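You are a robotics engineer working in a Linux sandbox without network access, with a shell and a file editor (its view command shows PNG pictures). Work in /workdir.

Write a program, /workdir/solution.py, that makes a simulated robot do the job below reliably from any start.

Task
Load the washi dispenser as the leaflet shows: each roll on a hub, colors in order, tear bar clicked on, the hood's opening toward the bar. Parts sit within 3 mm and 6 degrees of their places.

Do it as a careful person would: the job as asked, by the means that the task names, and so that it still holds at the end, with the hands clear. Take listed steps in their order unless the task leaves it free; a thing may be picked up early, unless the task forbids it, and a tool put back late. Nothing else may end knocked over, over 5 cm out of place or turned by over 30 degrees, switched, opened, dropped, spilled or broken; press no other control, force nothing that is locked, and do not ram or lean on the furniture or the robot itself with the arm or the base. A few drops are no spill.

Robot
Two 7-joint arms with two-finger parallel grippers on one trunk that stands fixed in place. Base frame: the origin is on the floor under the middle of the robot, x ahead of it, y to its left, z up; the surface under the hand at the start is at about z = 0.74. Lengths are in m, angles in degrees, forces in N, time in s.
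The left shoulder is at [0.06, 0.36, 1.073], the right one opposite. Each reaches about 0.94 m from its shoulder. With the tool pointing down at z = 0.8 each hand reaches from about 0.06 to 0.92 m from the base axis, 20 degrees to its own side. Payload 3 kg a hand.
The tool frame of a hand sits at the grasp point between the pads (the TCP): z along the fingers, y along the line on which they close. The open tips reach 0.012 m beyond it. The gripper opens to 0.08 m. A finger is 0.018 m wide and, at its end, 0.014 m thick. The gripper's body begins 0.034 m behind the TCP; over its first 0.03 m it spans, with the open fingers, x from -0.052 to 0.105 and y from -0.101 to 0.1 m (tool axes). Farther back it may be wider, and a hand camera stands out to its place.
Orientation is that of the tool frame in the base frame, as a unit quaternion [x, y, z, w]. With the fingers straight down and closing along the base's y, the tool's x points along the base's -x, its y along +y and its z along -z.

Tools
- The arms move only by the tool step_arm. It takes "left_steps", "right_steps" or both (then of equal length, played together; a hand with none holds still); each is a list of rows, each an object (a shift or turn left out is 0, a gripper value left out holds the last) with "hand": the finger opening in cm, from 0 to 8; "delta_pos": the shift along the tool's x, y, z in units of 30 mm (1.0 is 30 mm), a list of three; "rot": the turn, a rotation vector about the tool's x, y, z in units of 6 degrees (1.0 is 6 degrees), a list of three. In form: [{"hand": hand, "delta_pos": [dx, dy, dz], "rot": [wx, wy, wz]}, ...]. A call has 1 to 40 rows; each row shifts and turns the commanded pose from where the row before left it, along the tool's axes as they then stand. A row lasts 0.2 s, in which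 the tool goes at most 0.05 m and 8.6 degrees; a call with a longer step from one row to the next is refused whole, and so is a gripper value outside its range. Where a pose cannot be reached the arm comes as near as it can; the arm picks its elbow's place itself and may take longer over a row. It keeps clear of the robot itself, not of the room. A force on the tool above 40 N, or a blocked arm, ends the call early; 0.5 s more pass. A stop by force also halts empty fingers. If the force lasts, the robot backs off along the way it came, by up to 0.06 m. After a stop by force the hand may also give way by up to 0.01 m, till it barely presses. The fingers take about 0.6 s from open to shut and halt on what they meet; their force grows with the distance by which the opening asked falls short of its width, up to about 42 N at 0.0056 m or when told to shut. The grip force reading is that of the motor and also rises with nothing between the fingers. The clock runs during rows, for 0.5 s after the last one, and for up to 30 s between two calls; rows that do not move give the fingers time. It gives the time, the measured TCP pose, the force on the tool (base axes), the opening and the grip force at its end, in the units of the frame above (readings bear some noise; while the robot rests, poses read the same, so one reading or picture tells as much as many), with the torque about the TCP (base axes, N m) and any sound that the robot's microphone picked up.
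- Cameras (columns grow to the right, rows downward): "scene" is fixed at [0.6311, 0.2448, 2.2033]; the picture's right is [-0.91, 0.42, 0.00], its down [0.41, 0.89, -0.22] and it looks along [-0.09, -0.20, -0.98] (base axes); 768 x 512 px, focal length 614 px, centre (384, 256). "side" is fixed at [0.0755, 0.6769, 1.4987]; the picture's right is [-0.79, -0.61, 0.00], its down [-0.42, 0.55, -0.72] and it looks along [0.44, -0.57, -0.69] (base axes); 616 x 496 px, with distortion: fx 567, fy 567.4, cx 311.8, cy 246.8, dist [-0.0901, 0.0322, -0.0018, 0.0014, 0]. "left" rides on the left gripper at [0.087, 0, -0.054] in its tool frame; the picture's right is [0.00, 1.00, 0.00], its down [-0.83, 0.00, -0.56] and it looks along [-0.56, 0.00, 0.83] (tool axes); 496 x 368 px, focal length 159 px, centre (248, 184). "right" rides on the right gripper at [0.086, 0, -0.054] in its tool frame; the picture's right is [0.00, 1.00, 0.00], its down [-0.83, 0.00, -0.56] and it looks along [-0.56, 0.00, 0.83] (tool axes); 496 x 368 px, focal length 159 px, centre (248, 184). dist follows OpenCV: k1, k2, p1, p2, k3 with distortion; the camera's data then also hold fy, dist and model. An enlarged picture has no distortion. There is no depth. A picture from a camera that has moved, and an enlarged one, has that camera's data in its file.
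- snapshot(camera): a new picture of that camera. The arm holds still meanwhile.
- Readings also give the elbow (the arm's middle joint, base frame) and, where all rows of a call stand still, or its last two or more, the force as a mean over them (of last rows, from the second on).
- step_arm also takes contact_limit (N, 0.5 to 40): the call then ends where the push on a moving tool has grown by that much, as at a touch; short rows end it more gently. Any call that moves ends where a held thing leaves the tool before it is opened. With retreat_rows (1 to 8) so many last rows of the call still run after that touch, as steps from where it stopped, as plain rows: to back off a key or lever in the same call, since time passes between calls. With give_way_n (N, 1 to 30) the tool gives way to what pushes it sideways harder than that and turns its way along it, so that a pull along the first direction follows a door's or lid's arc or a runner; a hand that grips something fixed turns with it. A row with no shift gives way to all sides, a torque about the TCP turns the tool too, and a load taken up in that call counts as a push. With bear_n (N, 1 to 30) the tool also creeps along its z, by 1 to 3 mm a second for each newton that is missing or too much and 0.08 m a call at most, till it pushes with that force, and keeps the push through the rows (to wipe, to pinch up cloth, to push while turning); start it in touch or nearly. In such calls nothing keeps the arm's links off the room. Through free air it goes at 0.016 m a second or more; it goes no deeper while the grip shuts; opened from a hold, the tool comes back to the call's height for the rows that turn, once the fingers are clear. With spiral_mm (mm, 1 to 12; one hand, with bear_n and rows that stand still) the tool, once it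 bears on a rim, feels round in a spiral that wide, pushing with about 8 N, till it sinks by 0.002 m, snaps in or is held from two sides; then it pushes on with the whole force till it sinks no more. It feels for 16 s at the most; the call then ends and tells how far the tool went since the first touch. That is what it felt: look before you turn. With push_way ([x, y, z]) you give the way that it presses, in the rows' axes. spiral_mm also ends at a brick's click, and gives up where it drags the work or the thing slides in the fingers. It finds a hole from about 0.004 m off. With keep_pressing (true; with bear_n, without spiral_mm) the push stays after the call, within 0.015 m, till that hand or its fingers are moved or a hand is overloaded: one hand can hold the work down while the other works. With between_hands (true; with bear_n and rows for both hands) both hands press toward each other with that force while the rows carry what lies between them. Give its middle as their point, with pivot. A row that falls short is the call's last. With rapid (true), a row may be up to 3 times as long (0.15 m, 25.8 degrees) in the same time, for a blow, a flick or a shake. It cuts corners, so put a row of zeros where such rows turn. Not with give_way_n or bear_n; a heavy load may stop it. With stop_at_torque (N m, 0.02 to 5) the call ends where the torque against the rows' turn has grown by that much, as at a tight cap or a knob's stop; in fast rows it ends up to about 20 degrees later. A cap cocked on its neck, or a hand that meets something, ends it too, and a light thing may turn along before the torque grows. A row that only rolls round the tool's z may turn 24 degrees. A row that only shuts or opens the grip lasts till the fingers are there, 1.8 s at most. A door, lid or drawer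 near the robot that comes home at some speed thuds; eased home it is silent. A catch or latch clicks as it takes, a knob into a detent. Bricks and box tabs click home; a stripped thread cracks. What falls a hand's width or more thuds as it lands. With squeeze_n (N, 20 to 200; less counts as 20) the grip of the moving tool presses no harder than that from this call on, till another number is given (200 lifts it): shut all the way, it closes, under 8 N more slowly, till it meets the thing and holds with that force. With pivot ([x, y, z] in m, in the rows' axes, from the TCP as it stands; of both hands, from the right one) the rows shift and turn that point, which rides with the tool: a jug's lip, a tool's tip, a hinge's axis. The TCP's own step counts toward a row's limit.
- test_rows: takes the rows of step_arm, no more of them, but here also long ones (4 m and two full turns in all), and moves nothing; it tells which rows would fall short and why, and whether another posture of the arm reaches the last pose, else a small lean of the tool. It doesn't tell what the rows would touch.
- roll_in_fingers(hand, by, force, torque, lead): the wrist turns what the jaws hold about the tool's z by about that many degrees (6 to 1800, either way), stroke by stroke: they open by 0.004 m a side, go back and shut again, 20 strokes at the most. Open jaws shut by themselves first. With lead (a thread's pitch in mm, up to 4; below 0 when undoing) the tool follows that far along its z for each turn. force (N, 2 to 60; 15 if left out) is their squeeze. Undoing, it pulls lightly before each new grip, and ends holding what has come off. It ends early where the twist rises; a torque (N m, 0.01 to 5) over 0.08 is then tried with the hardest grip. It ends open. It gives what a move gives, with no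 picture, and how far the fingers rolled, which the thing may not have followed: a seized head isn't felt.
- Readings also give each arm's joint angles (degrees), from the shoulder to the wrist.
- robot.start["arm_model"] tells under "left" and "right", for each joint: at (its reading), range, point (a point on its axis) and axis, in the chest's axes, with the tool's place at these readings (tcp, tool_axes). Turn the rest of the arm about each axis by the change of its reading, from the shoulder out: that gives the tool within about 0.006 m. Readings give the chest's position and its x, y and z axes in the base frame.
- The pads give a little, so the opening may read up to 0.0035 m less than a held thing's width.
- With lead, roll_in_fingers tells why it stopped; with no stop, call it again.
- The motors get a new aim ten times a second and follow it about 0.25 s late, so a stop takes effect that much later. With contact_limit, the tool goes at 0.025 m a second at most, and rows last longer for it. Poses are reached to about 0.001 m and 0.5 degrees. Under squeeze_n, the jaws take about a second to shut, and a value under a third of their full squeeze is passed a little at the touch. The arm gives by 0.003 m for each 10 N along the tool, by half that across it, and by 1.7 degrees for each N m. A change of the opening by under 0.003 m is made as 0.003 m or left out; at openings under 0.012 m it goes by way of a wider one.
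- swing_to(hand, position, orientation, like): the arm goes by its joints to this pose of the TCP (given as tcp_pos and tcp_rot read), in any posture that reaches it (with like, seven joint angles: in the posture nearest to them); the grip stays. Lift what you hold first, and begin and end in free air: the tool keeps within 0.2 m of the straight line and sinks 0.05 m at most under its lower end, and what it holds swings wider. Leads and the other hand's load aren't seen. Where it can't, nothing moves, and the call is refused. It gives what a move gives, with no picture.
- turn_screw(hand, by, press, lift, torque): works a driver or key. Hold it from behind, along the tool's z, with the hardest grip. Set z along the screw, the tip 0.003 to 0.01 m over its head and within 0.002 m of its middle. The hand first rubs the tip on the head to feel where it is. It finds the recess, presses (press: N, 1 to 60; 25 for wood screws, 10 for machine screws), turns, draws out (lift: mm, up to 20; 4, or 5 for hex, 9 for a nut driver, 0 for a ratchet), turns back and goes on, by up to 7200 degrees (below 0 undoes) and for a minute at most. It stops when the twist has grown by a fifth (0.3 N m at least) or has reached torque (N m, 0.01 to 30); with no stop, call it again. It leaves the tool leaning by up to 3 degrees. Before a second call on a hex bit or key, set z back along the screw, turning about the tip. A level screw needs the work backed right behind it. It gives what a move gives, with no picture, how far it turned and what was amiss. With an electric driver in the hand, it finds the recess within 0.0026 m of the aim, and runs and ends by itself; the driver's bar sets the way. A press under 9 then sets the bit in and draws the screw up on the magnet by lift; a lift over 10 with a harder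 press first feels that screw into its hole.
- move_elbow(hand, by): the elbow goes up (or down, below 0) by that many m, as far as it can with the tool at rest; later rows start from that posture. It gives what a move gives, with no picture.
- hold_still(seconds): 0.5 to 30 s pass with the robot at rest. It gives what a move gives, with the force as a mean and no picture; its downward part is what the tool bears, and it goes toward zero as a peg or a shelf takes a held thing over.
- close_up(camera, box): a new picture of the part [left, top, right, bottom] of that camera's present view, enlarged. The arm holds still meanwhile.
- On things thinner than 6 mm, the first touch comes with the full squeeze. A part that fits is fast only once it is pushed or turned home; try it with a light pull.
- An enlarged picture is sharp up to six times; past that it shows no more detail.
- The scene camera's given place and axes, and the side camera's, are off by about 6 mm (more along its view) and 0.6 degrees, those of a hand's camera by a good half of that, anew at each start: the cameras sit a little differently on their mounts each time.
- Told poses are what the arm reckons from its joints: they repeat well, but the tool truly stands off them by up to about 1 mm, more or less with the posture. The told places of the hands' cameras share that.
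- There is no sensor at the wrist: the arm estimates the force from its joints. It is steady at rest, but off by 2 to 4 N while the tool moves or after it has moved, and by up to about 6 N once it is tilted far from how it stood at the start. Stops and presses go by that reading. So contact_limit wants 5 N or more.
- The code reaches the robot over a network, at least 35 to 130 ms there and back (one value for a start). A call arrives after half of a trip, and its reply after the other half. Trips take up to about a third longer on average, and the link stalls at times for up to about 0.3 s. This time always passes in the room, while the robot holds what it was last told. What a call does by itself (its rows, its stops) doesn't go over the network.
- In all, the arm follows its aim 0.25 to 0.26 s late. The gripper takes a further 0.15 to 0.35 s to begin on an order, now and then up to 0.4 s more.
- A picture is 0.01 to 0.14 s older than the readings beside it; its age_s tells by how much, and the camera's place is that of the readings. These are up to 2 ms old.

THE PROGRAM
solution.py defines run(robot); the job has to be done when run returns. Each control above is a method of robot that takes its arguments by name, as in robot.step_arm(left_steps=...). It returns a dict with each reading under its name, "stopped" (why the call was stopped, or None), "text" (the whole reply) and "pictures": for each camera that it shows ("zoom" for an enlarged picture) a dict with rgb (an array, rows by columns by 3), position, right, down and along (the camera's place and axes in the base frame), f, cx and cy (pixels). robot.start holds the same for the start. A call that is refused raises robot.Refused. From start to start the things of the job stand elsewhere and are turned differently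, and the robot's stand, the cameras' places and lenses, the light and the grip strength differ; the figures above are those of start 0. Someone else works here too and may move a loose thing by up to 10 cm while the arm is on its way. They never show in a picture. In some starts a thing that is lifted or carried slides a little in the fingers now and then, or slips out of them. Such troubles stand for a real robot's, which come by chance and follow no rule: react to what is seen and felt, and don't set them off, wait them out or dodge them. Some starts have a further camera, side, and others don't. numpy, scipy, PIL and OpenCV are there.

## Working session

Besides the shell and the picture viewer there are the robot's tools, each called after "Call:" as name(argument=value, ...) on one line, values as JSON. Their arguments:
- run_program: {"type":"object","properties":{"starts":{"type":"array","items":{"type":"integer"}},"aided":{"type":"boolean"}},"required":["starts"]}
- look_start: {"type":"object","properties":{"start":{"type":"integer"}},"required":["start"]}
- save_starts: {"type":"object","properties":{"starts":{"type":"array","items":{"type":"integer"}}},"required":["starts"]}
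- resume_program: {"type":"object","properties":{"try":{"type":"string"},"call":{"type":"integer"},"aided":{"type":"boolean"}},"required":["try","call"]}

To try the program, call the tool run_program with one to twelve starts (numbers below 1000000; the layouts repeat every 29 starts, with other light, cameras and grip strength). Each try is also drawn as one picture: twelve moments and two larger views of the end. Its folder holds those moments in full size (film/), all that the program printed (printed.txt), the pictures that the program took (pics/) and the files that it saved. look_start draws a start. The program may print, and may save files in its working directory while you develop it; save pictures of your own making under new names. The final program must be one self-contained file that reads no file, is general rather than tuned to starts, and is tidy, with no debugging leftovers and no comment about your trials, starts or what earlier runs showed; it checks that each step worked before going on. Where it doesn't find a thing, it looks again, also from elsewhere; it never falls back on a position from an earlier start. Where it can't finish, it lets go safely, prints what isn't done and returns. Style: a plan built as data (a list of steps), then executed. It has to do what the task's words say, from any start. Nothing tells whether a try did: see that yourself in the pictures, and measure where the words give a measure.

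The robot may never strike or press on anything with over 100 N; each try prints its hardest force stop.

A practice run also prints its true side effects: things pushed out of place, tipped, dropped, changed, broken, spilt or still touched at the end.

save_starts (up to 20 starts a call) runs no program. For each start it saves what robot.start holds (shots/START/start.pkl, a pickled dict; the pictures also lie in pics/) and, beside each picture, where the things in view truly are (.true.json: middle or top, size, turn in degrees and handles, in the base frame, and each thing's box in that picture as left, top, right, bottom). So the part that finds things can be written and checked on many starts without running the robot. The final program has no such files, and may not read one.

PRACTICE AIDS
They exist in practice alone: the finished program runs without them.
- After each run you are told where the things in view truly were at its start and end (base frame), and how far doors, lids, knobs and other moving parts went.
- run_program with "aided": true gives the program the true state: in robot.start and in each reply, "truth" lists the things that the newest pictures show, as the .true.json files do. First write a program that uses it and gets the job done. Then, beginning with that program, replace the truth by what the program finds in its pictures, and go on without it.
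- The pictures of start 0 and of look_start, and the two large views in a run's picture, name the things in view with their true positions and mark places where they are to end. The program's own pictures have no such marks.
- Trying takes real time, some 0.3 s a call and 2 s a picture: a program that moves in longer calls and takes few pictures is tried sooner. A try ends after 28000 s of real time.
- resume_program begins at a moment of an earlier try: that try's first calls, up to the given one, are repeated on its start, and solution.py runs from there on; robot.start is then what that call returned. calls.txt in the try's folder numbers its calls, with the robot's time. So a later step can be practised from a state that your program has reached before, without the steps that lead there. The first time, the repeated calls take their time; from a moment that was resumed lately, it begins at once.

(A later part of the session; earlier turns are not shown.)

View /tmp/a.png

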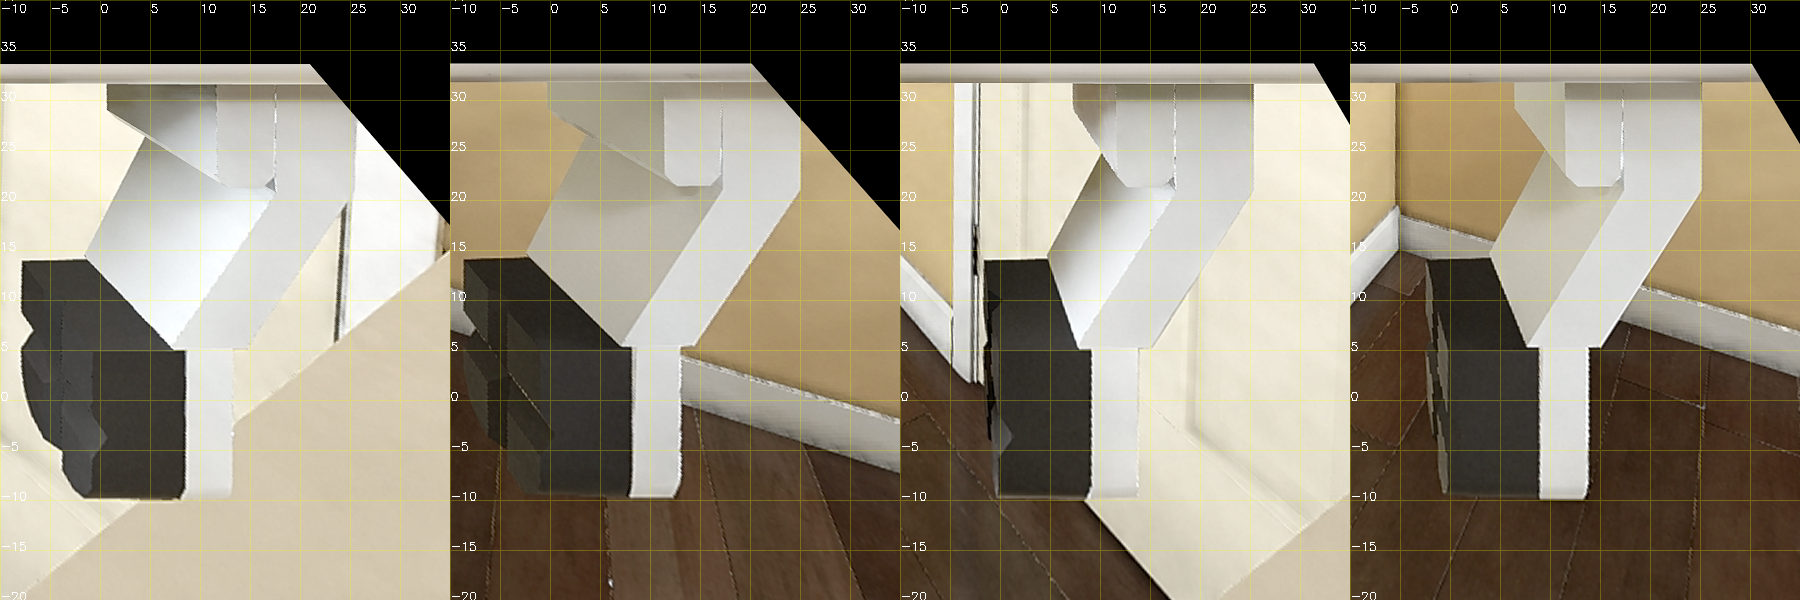

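```bash
cd /workdir; ls; ls dev runs; cat dev/base.py; cat dev/util.py
```

```text
dev
dump.py
mont.py
pics
runs
shots
solution.py
start0
dev:
base.py
fitdev.py
util.py

runs:
003_start4
004_start4
005_start4
006_start4
007_start4
008_start4
009_start4
import numpy as np, cv2, time
from scipy.spatial.transform import Rotation as Rot

def down_R(yaw_deg):
    """fingers down; tool x points along yaw+180"""
    return Rot.from_euler('z', yaw_deg, degrees=True).as_matrix() @ np.diag([-1., 1., -1.])

class Arm:
    def __init__(s, robot, side):
        s.r, s.side = robot, side
        s.take(robot.start)
        s.p, s.R = s.mp.copy(), s.mR.copy()
    def take(s, rep):
        s.rep = rep
        s.mp = np.array(rep[s.side+'_tcp_pos'])
        s.mR = Rot.from_quat(rep[s.side+'_tcp_rot']).as_matrix()
        s.width = rep[s.side+'_width']
        s.force = np.array(rep[s.side+'_ft_force'])
    def rows(s, p, R, step=0.04, turn=8, hand=None):
        p = np.array(p, float)
        rv = Rot.from_matrix(s.R.T @ R).as_rotvec()
        n = max(1, int(np.ceil(max(np.linalg.norm(p-s.p)/step, np.degrees(np.linalg.norm(rv))/turn))))
        out = []
        Rc = s.R.copy()
        for i in range(n):
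            row = {'delta_pos': list(Rc.T @ (p-s.p)/n/0.03), 'rot': list(np.degrees(rv)/n/6)}
            if hand is not None: row['hand'] = hand*100
            out.append(row)
            Rc = Rc @ Rot.from_rotvec(rv/n).as_matrix()
        return out
    def go(s, p, R=None, step=0.04, turn=8, hand=None, **kw):
        R = s.R if R is None else R
        rows = s.rows(p, R, step, turn, hand)
        for i in range(0, len(rows), 40):
            rep = s.r.step_arm(**{s.side+'_steps': rows[i:i+40]}, **kw)
            s.take(rep)
            if rep['stopped']: break
        if rep['stopped']:
            print('STOP', rep['stopped']); s.p, s.R = s.mp.copy(), s.mR.copy()
        else:
            s.p, s.R = np.array(p, float), R
        return rep

def proj(c, P):
    d = np.asarray(P, float) - c['position']
    z = d @ c['along']
    return np.stack([c['cx'] + c['f']*(d @ c['right'])/z, c['cy'] + c['f']*(d @ c['down'])/z], -1)

def zoom_at(robot, cam, c, P, half):
    u, v = proj(c, P)
    H, W = c['rgb'].shape[:2]
    hw, hh = half, half*H/W
    u = np.clip(u, hw, W-hw); v = np.clip(v, hh, H-hh)
    return robot.close_up(camera=cam, box=[float(u-hw), float(v-hh), float(u+hw), float(v+hh)])

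CAM_P = np.array([0.0866, 0, -0.054]); CAM_A = np.array([-0.5607,0,0.828])
def view_pose(P, dist, az, el):
    """camera looks at P from dist, heading az (deg), looking down by el (deg)"""
    R = Rot.from_euler('z', az, degrees=True).as_matrix() @ Rot.from_euler('y', -(55.9-el), degrees=True).as_matrix() @ np.diag([-1.,1,-1])
    cam = np.asarray(P) - dist*(R@CAM_A)
    return cam - R@CAM_P, R
def box_pic(robot, side, P, half_m):
    c = robot.snapshot(camera=side)['pictures'][side]
    d = (np.asarray(P)-c['position'])@c['along']
    return c, zoom_at(robot, side, c, P, max(20, half_m*c['f']/d))
def grip(A, w, **kw):
    rep = A.r.step_arm(**{A.side+'_steps':[{'hand':w*100}]}, **kw); A.take(rep)
    print('grip', w, A.width, rep[A.side+'_grasp_force'], rep['stopped'])
    return rep
def truth(robot, name, near, cam='scene'):
    T = robot.snapshot(camera=cam)['truth']
    c=[t for t in T if name in t['name']]
    if not c: return None
    return min(c, key=lambda t: np.linalg.norm(np.array(t['centre'])-near))
def say(robot, P, cam='scene', r=0.05):
    for t in robot.snapshot(camera=cam)['truth']:
        if np.linalg.norm(np.array(t['centre'])-P)<r: print('   ',t['name'],t['centre'],t['yaw'],t['tilt'],t['foot_top_z'])
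import json,cv2,numpy as np,glob,pickle
from scipy.spatial.transform import Rotation as Rot
np.set_printoptions(precision=4,suppress=True,linewidth=200)
def load(path):
    c=json.load(open(path[:-4]+'.json'))
    for k in ('position','right','down','along'): c[k]=np.array(c[k])
    c['rgb']=cv2.imread(path)[...,::-1].copy()
    return c
def proj(c, P):
    d = np.asarray(P, float) - c['position']
    z = d @ c['along']
    return np.stack([c['cx'] + c['f']*(d @ c['right'])/z, c['cy'] + c['f']*(d @ c['down'])/z], -1)
def rect(c,O,ex,ey,ext,res,grid=0.01,gamma=0.7):
    u=np.arange(ext[0],ext[1],res); v=np.arange(ext[3],ext[2],-res)
    U,V=np.meshgrid(u,v)
    P=O+U[...,None]*ex+V[...,None]*ey
    uv=proj(c,P).astype(np.float32)-0.5
    im=cv2.remap(c['rgb'][...,::-1].copy(),uv[...,0],uv[...,1],cv2.INTER_CUBIC)
    im=(255*(im/255)**gamma).astype(np.uint8)
    ov=im.copy()
    for g in np.arange(-0.3,0.3,grid):
        x=int(round((g-ext[0])/res)); y=int(round((ext[3]-g)/res))
        cv2.line(ov,(x,0),(x,4000),(0,255,255),1); cv2.line(ov,(0,y),(4000,y),(0,255,255),1)
    im=cv2.addWeighted(im,.75,ov,.25,0)
    for g in np.arange(-0.3,0.3,grid):
        x=int(round((g-ext[0])/res)); y=int(round((ext[3]-g)/res))
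        cv2.putText(im,f'{g*1000:.0f}',(x,12),0,.4,(255,255,255)); cv2.putText(im,f'{g*1000:.0f}',(0,y),0,.4,(255,255,255))
    return im
```

```bash
cd /workdir; cat dev/fitdev.py; cat dump.py; cat mont.py; python3 dump.py 0 4
```

```text
"""free-parameter multi-view edge fitting, for measuring the parts"""
from util import *
from scipy.optimize import least_squares
from scipy.spatial import ConvexHull
def corrected(c,d):
    R=np.stack([c['right'],c['down'],c['along']],1)
    R=Rot.from_matrix(R).as_matrix()
    o=dict(c); o['position']=c['position']+R@d[:3]
    R=R@Rot.from_rotvec(d[3:6]).as_matrix()
    o['right'],o['down'],o['along']=R.T
    return o
def smooth(c):
    if 'sm' not in c: c['sm']=cv2.GaussianBlur(c['rgb'].astype(np.float32),(0,0),0.7)
    return c['sm']
def search(c,P,T,reach):
    uv=proj(c,P); t=proj(c,P+T*1e-4)-uv; t/=np.linalg.norm(t,axis=1,keepdims=True)+1e-12
    n=np.stack([-t[:,1],t[:,0]],1)
    s=np.arange(-reach-1,reach+1.01,0.5)
    prof=0
    for k in (-1.5,0,1.5):
        q=(uv[:,None]+n[:,None]*s[None,:,None]+t[:,None]*k-0.5).astype(np.float32)
        prof=prof+cv2.remap(smooth(c),q[...,0],q[...,1],cv2.INTER_CUBIC,borderMode=cv2.BORDER_REPLICATE)/3
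    g=np.linalg.norm(prof[:,2:]-prof[:,:-2],axis=2); s=s[1:-1]
    pk=np.zeros_like(g); pk[:,1:-1]=np.where((g[:,1:-1]>=g[:,2:])&(g[:,1:-1]>g[:,:-2]),g[:,1:-1],0)
    i=np.argmax(np.sqrt(pk)*np.exp(-0.5*(s/(0.7*reach))**2),1); r=np.arange(len(i)); i=np.clip(i,1,len(s)-2)
    a,b,d=g[r,i-1],g[r,i],g[r,i+1]
    off=s[i]+0.5*np.clip(0.5*(a-d)/np.minimum(a-2*b+d,-1e-6),-1,1)
    H,W=c['rgb'].shape[:2]
    ok=(uv[:,0]>reach+3)&(uv[:,0]<W-reach-3)&(uv[:,1]>reach+3)&(uv[:,1]<H-reach-3)&((P-c['position'])@c['along']>0.02)
    return uv+n*off[:,None],n,np.where(ok,pk[r,i],0)
def seg(a,b,n,trim=0.1):
    a,b=np.array(a,float),np.array(b,float); s=np.linspace(trim,1-trim,n)[:,None]
    return a+(b-a)*s, np.tile((b-a)/np.linalg.norm(b-a),(n,1))
def circ(r,z,n=48):
    a=(np.arange(n)+.5)*2*np.pi/n
    return np.stack([r*np.cos(a),r*np.sin(a),np.full(n,z)],1),np.stack([-np.sin(a),np.cos(a),0*a],1)
def cat(L): return np.vstack([l[0] for l in L]),np.vstack([l[1] for l in L])
def fit(p0,free,views,model,reaches,cam=lambda p,v:corrected(v,p['he']),thr=6,verbose=True):
    """model(p,view)->P,T,visible"""
    p={k:np.atleast_1d(np.array(v,float)).copy() for k,v in p0.items()}
    def unpack(x):
        q=dict(p); i=0
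        for k in free: q[k]=x[i:i+len(p[k])]; i+=len(p[k])
        return {k:(v[0] if len(v)==1 else v) for k,v in q.items()}
    x=np.concatenate([p[k] for k in free])
    for reach in reaches:
        q=unpack(x); A=[]
        for v in views:
            smooth(v); c=cam(q,v); P,T,vis=model(q,c,True)
            e,n,g=search(c,P,T,reach)
            m=vis&(g>thr); A.append((m,e[m],n[m],np.minimum(g[m]/25,1)))
        def res(x):
            q=unpack(x); out=[]
            for v,(m,e,n,w) in zip(views,A):
                c=cam(q,v); P=model(q,c,False)[0]
                out.append(((proj(c,P[m])-e)*n).sum(1)*w)
            return np.concatenate(out+[(x-x0)*100])
        x0=x.copy()
        r=least_squares(res,x,loss='cauchy',f_scale=max(0.4,reach/5),x_scale=1e-3,diff_step=None,max_nfev=12); x=r.x
        if verbose: print('reach',reach,'n',len(r.fun),'med',np.median(np.abs(r.fun)))
    return unpack(x)
def draw(c,P,vis,scale=2):
    im=cv2.resize(c['rgb'][...,::-1],None,fx=scale,fy=scale,interpolation=cv2.INTER_CUBIC)
    for u in proj(c,P[vis]):
        if np.abs(u).max()<3000: cv2.circle(im,(int((u[0]*scale-.5)*16),int((u[1]*scale-.5)*16)),14,(255,0,255),-1,cv2.LINE_AA,4)
    return cv2.rotate(im,cv2.ROTATE_180)
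def prism(poly,axis,lo,hi):
    """poly in the two other axes (cyclic order); returns vertices (2n,3), edges"""
    poly=np.array(poly,float); n=len(poly); V=np.zeros((2*n,3)); o=[a for a in range(3) if a!=axis]
    V[:n,axis]=lo; V[n:,axis]=hi; V[:n][:,o]=poly; V[n:][:,o]=poly
    E=[(i,(i+1)%n) for i in range(n)]+[(n+i,n+(i+1)%n) for i in range(n)]+[(i,i+n) for i in range(n)]
    return V,E
def box(x0,x1,y0,y1,z0,z1): return prism([(x0,y0),(x1,y0),(x1,y1),(x0,y1)],2,z0,z1)
def hidden(P,eye,solids,shrink=0.15):
    h=np.zeros(len(P),bool)
    for V in solids:
        eq=np.unique(np.round(ConvexHull(V).equations,5),axis=0)
        a=P@eq[:,:3].T+eq[:,3]+shrink; b=(eye-P)@eq[:,:3].T
        with np.errstate(divide='ignore',invalid='ignore'): t=-a/b
        lo=np.where(b<0,t,-np.inf).max(1); hi=np.where(b>0,t,np.inf).min(1)
        h|=(np.maximum(lo,0)<np.minimum(hi,1))
    return h
def edges_of(S,counts=None,step=2.5):
    A=np.vstack([V[[e[0] for e in E]] for V,E in S]); B=np.vstack([V[[e[1] for e in E]] for V,E in S])
    Ln=np.linalg.norm(B-A,axis=1)
    if counts is None: counts=np.where(Ln>2.5,np.maximum(1,(Ln/step).astype(int)),0)
    idx=np.repeat(np.arange(len(A)),counts); s=np.concatenate([(np.arange(c)+1)/(c+1) for c in counts])
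    return A[idx]+(B-A)[idx]*s[:,None],((B-A)/Ln[:,None].clip(1e-9))[idx],counts
import json,glob,pickle,sys
def things(s):
    out={}
    for f in sorted(glob.glob(f'shots/{s}/pics/*.true.json')):
        for t in json.load(open(f))['things']:
            out[(t['name'],tuple(t['centre']))]=t
    return list(out.values())
if __name__=='__main__':
  for s in map(int,sys.argv[1:]):
    st=pickle.load(open(f'shots/{s}/start.pkl','rb'))
    print('==',s,list(st['pictures']),st['left_tcp_pos'],st['right_tcp_pos'],st['chest position'])
    for t in sorted(things(s),key=lambda t:t['name']):
        print('  ',t['name'],t['centre'],t['size'],t['yaw'],t['tilt'],t['foot_top_z'],{k:v for k,v in t.items() if k not in('name','centre','size','yaw','tilt','foot_top_z','box')})
import cv2,sys,numpy as np,glob
import os; ROT=int(os.environ.get("ROT",0)); GAIN=float(os.environ.get("GAIN",1))
def mont(files,out,cols=3,w=496,label=True):
    ims=[]
    for f in files:
        i=cv2.imread(f); i=cv2.rotate(i,cv2.ROTATE_180) if ROT else i; i=cv2.convertScaleAbs(i,alpha=GAIN); i=cv2.resize(i,(w,int(w*368/496)),interpolation=cv2.INTER_CUBIC if w>=i.shape[1] else cv2.INTER_AREA)
        if label: cv2.putText(i,f.split('/')[-1][:-4],(3,14),0,0.45,(0,255,255),1)
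        ims.append(i)
    while len(ims)%cols: ims.append(np.zeros_like(ims[0]))
    cv2.imwrite(out,np.vstack([np.hstack(ims[i:i+cols]) for i in range(0,len(ims),cols)]))
if __name__=='__main__':
    mont(sys.argv[4:],sys.argv[1],int(sys.argv[2]),int(sys.argv[3]))
== 0 ['scene', 'right', 'left', 'side'] [0.5727, 0.1569, 1.0726] [0.4639, -0.3491, 1.077] [0.0, 0.0, 1.073]
   burnisher [0.435, -0.64, 0.752] [0.075, 0.035, 0.024] -86.0 0 [0.74, 0.764] {}
   dispenser base [0.509, 0.015, 0.773] [0.194, 0.09, 0.049] 153.0 0 [0.749, 0.798] {}
   dispenser board [0.553, 0.049, 0.749] [0.76, 0.3, 0.018] -89.0 0 [0.74, 0.758] {}
   dispenser hood [0.704, 0.358, 0.783] [0.181, 0.06, 0.073] 16.0 5 [0.74, 0.827] {}
   dispenser leaflet [0.864, 0.05, 0.873] [0.42, 0.193, 0.265] -87.0 0 [0.74, 1.005] {}
   tape hub [0.518, 0.22, 0.763] [0.035, 0.035, 0.029] 37.0 0 [0.749, 0.778] {}
   tape hub [0.429, -0.326, 0.763] [0.035, 0.035, 0.029] -22.0 0 [0.749, 0.778] {}
   tape hub [0.655, -0.19, 0.763] [0.035, 0.035, 0.029] 115.0 0 [0.749, 0.778] {}
   tape hub [0.55, -0.106, 0.763] [0.035, 0.035, 0.029] -123.0 0 [0.749, 0.778] {}
   tape hub [0.487, -0.342, 0.754] [0.035, 0.035, 0.029] 74.0 31 [0.731, 0.777] {}
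   tear bar [0.608, -0.288, 0.755] [0.164, 0.012, 0.013] 174.0 0 [0.749, 0.761] {}
   wide washi roll [0.453, 0.153, 0.757] [0.046, 0.046, 0.016] 3.0 0 [0.749, 0.765] {}
   wide washi roll [0.443, 0.322, 0.757] [0.046, 0.046, 0.016] -46.0 0 [0.749, 0.765] {}
   wide washi roll [0.664, 0.243, 0.757] [0.046, 0.046, 0.016] 114.0 0 [0.749, 0.765] {}
   wide washi roll [0.421, 0.399, 0.757] [0.046, 0.046, 0.016] 2.0 0 [0.749, 0.765] {}
   wide washi roll [0.487, 0.433, 0.756] [0.046, 0.046, 0.016] 12.0 21 [0.738, 0.773] {}
== 4 ['scene', 'right', 'left', 'side'] [0.6076, 0.1383, 1.0244] [0.5505, -0.3912, 1.0447] [-0.0001, -0.0, 1.0729]
   burnisher [0.435, -0.69, 0.752] [0.075, 0.035, 0.024] -86.0 0 [0.74, 0.764] {}
   dispenser base [0.568, -0.021, 0.773] [0.194, 0.09, 0.049] -90.0 0 [0.749, 0.798] {}
   dispenser board [0.556, -0.021, 0.749] [0.76, 0.3, 0.018] -90.0 0 [0.74, 0.758] {}
   dispenser hood [0.678, 0.312, 0.784] [0.181, 0.06, 0.073] -79.0 7 [0.74, 0.829] {}
   dispenser leaflet [0.867, -0.073, 0.873] [0.42, 0.193, 0.265] -83.0 0 [0.74, 1.005] {}
   tape hub [0.654, -0.138, 0.763] [0.035, 0.035, 0.029] 179.0 0 [0.749, 0.778] {}
   tape hub [0.515, -0.381, 0.763] [0.035, 0.035, 0.029] 6.0 0 [0.749, 0.778] {}
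   tape hub [0.455, -0.311, 0.763] [0.035, 0.035, 0.029] -23.0 31 [0.74, 0.786] {}
   tape hub [0.555, -0.189, 0.763] [0.035, 0.035, 0.029] 94.0 0 [0.749, 0.778] {}
   tape hub [0.581, -0.386, 0.763] [0.035, 0.035, 0.029] 16.0 0 [0.749, 0.778] {}
   tear bar [0.579, -0.32, 0.762] [0.164, 0.012, 0.013] -14.0 4 [0.749, 0.774] {}
   wide washi roll [0.471, -0.094, 0.757] [0.046, 0.046, 0.016] -37.0 0 [0.749, 0.765] {}
   wide washi roll [0.393, 0.294, 0.754] [0.046, 0.046, 0.016] 172.0 15 [0.739, 0.768] {}
   wide washi roll [0.566, 0.297, 0.757] [0.046, 0.046, 0.016] -59.0 0 [0.749, 0.765] {}
   wide washi roll [0.472, 0.349, 0.757] [0.046, 0.046, 0.016] 82.0 0 [0.749, 0.765] {}
   wide washi roll [0.666, 0.0, 0.757] [0.046, 0.046, 0.016] -144.0 0 [0.749, 0.765] {}
```

View /workdir/start0/pics/000_scene.png

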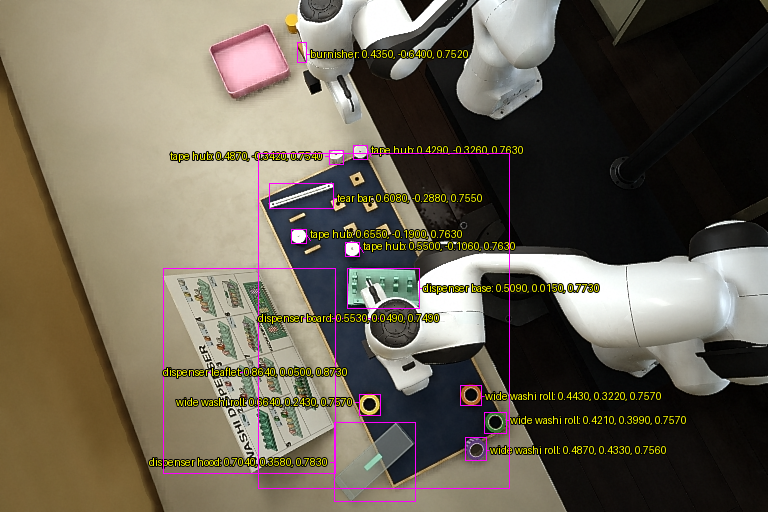

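```bash
cd /workdir; ls runs/003_start4/pics | grep png | tr '\n' ' '; echo; ls runs/004_start4/pics | grep png | tr '\n' ' '; echo; ls runs/005_start4/pics | grep png | tr '\n' ' '; echo; ls runs/008_start4/pics | grep png | tr '\n' ' '; echo; ls pics; cat solution.py | tail -40
```

```text
000_left.png 000_right.png 000_scene.png 000_side.png 003_scene.png 004_zoom.png 005_zoom.png 007_left.png 008_zoom.png 010_zoom.png 011_zoom.png 012_zoom.png 013_zoom.png 014_zoom.png 015_zoom.png 016_zoom.png 017_zoom.png 018_zoom.png 020_left.png 021_zoom.png 025_right.png 026_zoom.png 029_right.png 030_zoom.png 032_right.png 033_zoom.png 035_right.png 036_zoom.png 039_right.png 040_zoom.png 042_right.png 043_zoom.png 
000_left.png 000_right.png 000_scene.png 000_side.png 003_left.png 004_zoom.png 005_zoom.png 006_zoom.png 007_zoom.png 008_zoom.png 009_zoom.png 010_zoom.png 011_zoom.png 012_zoom.png 013_zoom.png 014_zoom.png 015_zoom.png 017_zoom.png 018_zoom.png 019_zoom.png 022_left.png 023_zoom.png 024_zoom.png 025_zoom.png 027_zoom.png 029_left.png 030_zoom.png 031_zoom.png 032_zoom.png 033_zoom.png 035_left.png 036_zoom.png 037_zoom.png 038_zoom.png 039_zoom.png 042_left.png 043_zoom.png 044_zoom.png 045_zoom.png 046_zoom.png 048_left.png 049_zoom.png 050_zoom.png 051_zoom.png 052_zoom.png 056_left.png 057_zoom.png 059_left.png 060_zoom.png 062_left.png 063_zoom.png 066_left.png 067_zoom.png 069_left.png 070_zoom.png 
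000_left.png 000_right.png 000_scene.png 000_side.png 005_right.png 006_zoom.png 008_right.png 009_zoom.png 012_right.png 013_zoom.png 015_right.png 017_right.png 018_right.png 019_zoom.png 020_left.png 021_zoom.png 022_left.png 023_zoom.png 026_right.png 027_right.png 028_zoom.png 029_left.png 030_zoom.png 032_right.png 036_left.png 037_zoom.png 039_right.png 040_right.png 041_zoom.png 042_left.png 043_zoom.png 048_right.png 051_right.png 053_right.png 054_right.png 055_zoom.png 057_left.png 058_zoom.png 059_left.png 060_zoom.png 061_scene.png 062_zoom.png 
038_zoom.png 045_right.png 046_right.png 047_zoom.png 054_left.png 055_left.png 056_zoom.png 058_left.png 059_zoom.png 060_right.png 061_zoom.png 062_scene.png 063_zoom.png 064_side.png 065_zoom.png 067_left.png 069_left.png 071_left.png 072_left.png 074_zoom.png 075_right.png 076_zoom.png 079_left.png 080_left.png 081_zoom.png 
    rep = A.r.step_arm(**{A.side+'_steps':[{'hand':w*100}]}, **kw); A.take(rep)
    print('grip', w, A.width, rep[A.side+'_grasp_force'], rep['stopped'])
    return rep
def truth(robot, name, near, cam='scene'):
    T = robot.snapshot(camera=cam)['truth']
    c=[t for t in T if name in t['name']]
    if not c: return None
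    return min(c, key=lambda t: np.linalg.norm(np.array(t['centre'])-near))
def say(robot, P, cam='scene', r=0.05):
    for t in robot.snapshot(camera=cam)['truth']:
        if np.linalg.norm(np.array(t['centre'])-P)<r: print('   ',t['name'],t['centre'],t['yaw'],t['tilt'],t['foot_top_z'])
import pickle
def run(robot):
    T = robot.start['truth']
    g = lambda n: [t for t in T if t['name']==n]
    L, G = Arm(robot,'left'), Arm(robot,'right')
    G.go([0.45,-0.6,1.1])
    b = np.array(g('dispenser base')[0]['centre'])
    log=[]
    def shot(tag,P,half):
        rep=robot.snapshot(camera='left'); c=rep['pictures']['left']
        for Q in P:
            d=(Q-c['position'])@c['along']
            z=zoom_at(robot,'left',c,Q,max(20,half*c['f']/d))['pictures']['zoom']
            log.append((tag,L.mp,L.mR,L.width,z))
        return c
    for az,el,dist in [(0,89,0.2),(0,56,0.2),(0,20,0.22),(-45,56,0.2),(-90,56,0.2),(-90,89,0.2),(-90,25,0.27),(-135,56,0.2),(-180,56,0.2),(-180,85,0.2),(-90,56,0.2),(0,56,0.2),(45,56,0.2),(85,56,0.2)]:
        p,R = view_pose(b,dist,az,el)
        if az==-180: L.go([p[0]+0.0,p[1],max(p[2],L.p[2])],R)
        L.go(p,R); print(az,el,L.mp-p)
        shot((az,el,'all'),[b],0.13)
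        shot((az,el,'part'),[b+[0,y,0] for y in (-0.065,0.065)],0.055)
    L.go([0.5,0.3,1.0],down_R(0))
    p,R=view_pose(np.array([0.55,0.6,0.74]),0.3,60,60); L.go(p,R)
    for w in (0.08,0.06,0.04,0.02,0.0):
        grip(L,w)
        c=robot.snapshot(camera='left')['pictures']['left']
        log.append((('fing','full'),L.mp,L.mR,L.width,c))
        shot(('fing',w),[L.mp+L.mR@[0,s*(w/2+0.012),-0.008] for s in (-1,1)],0.04)
    pickle.dump(log,open('log.pkl','wb'))
```

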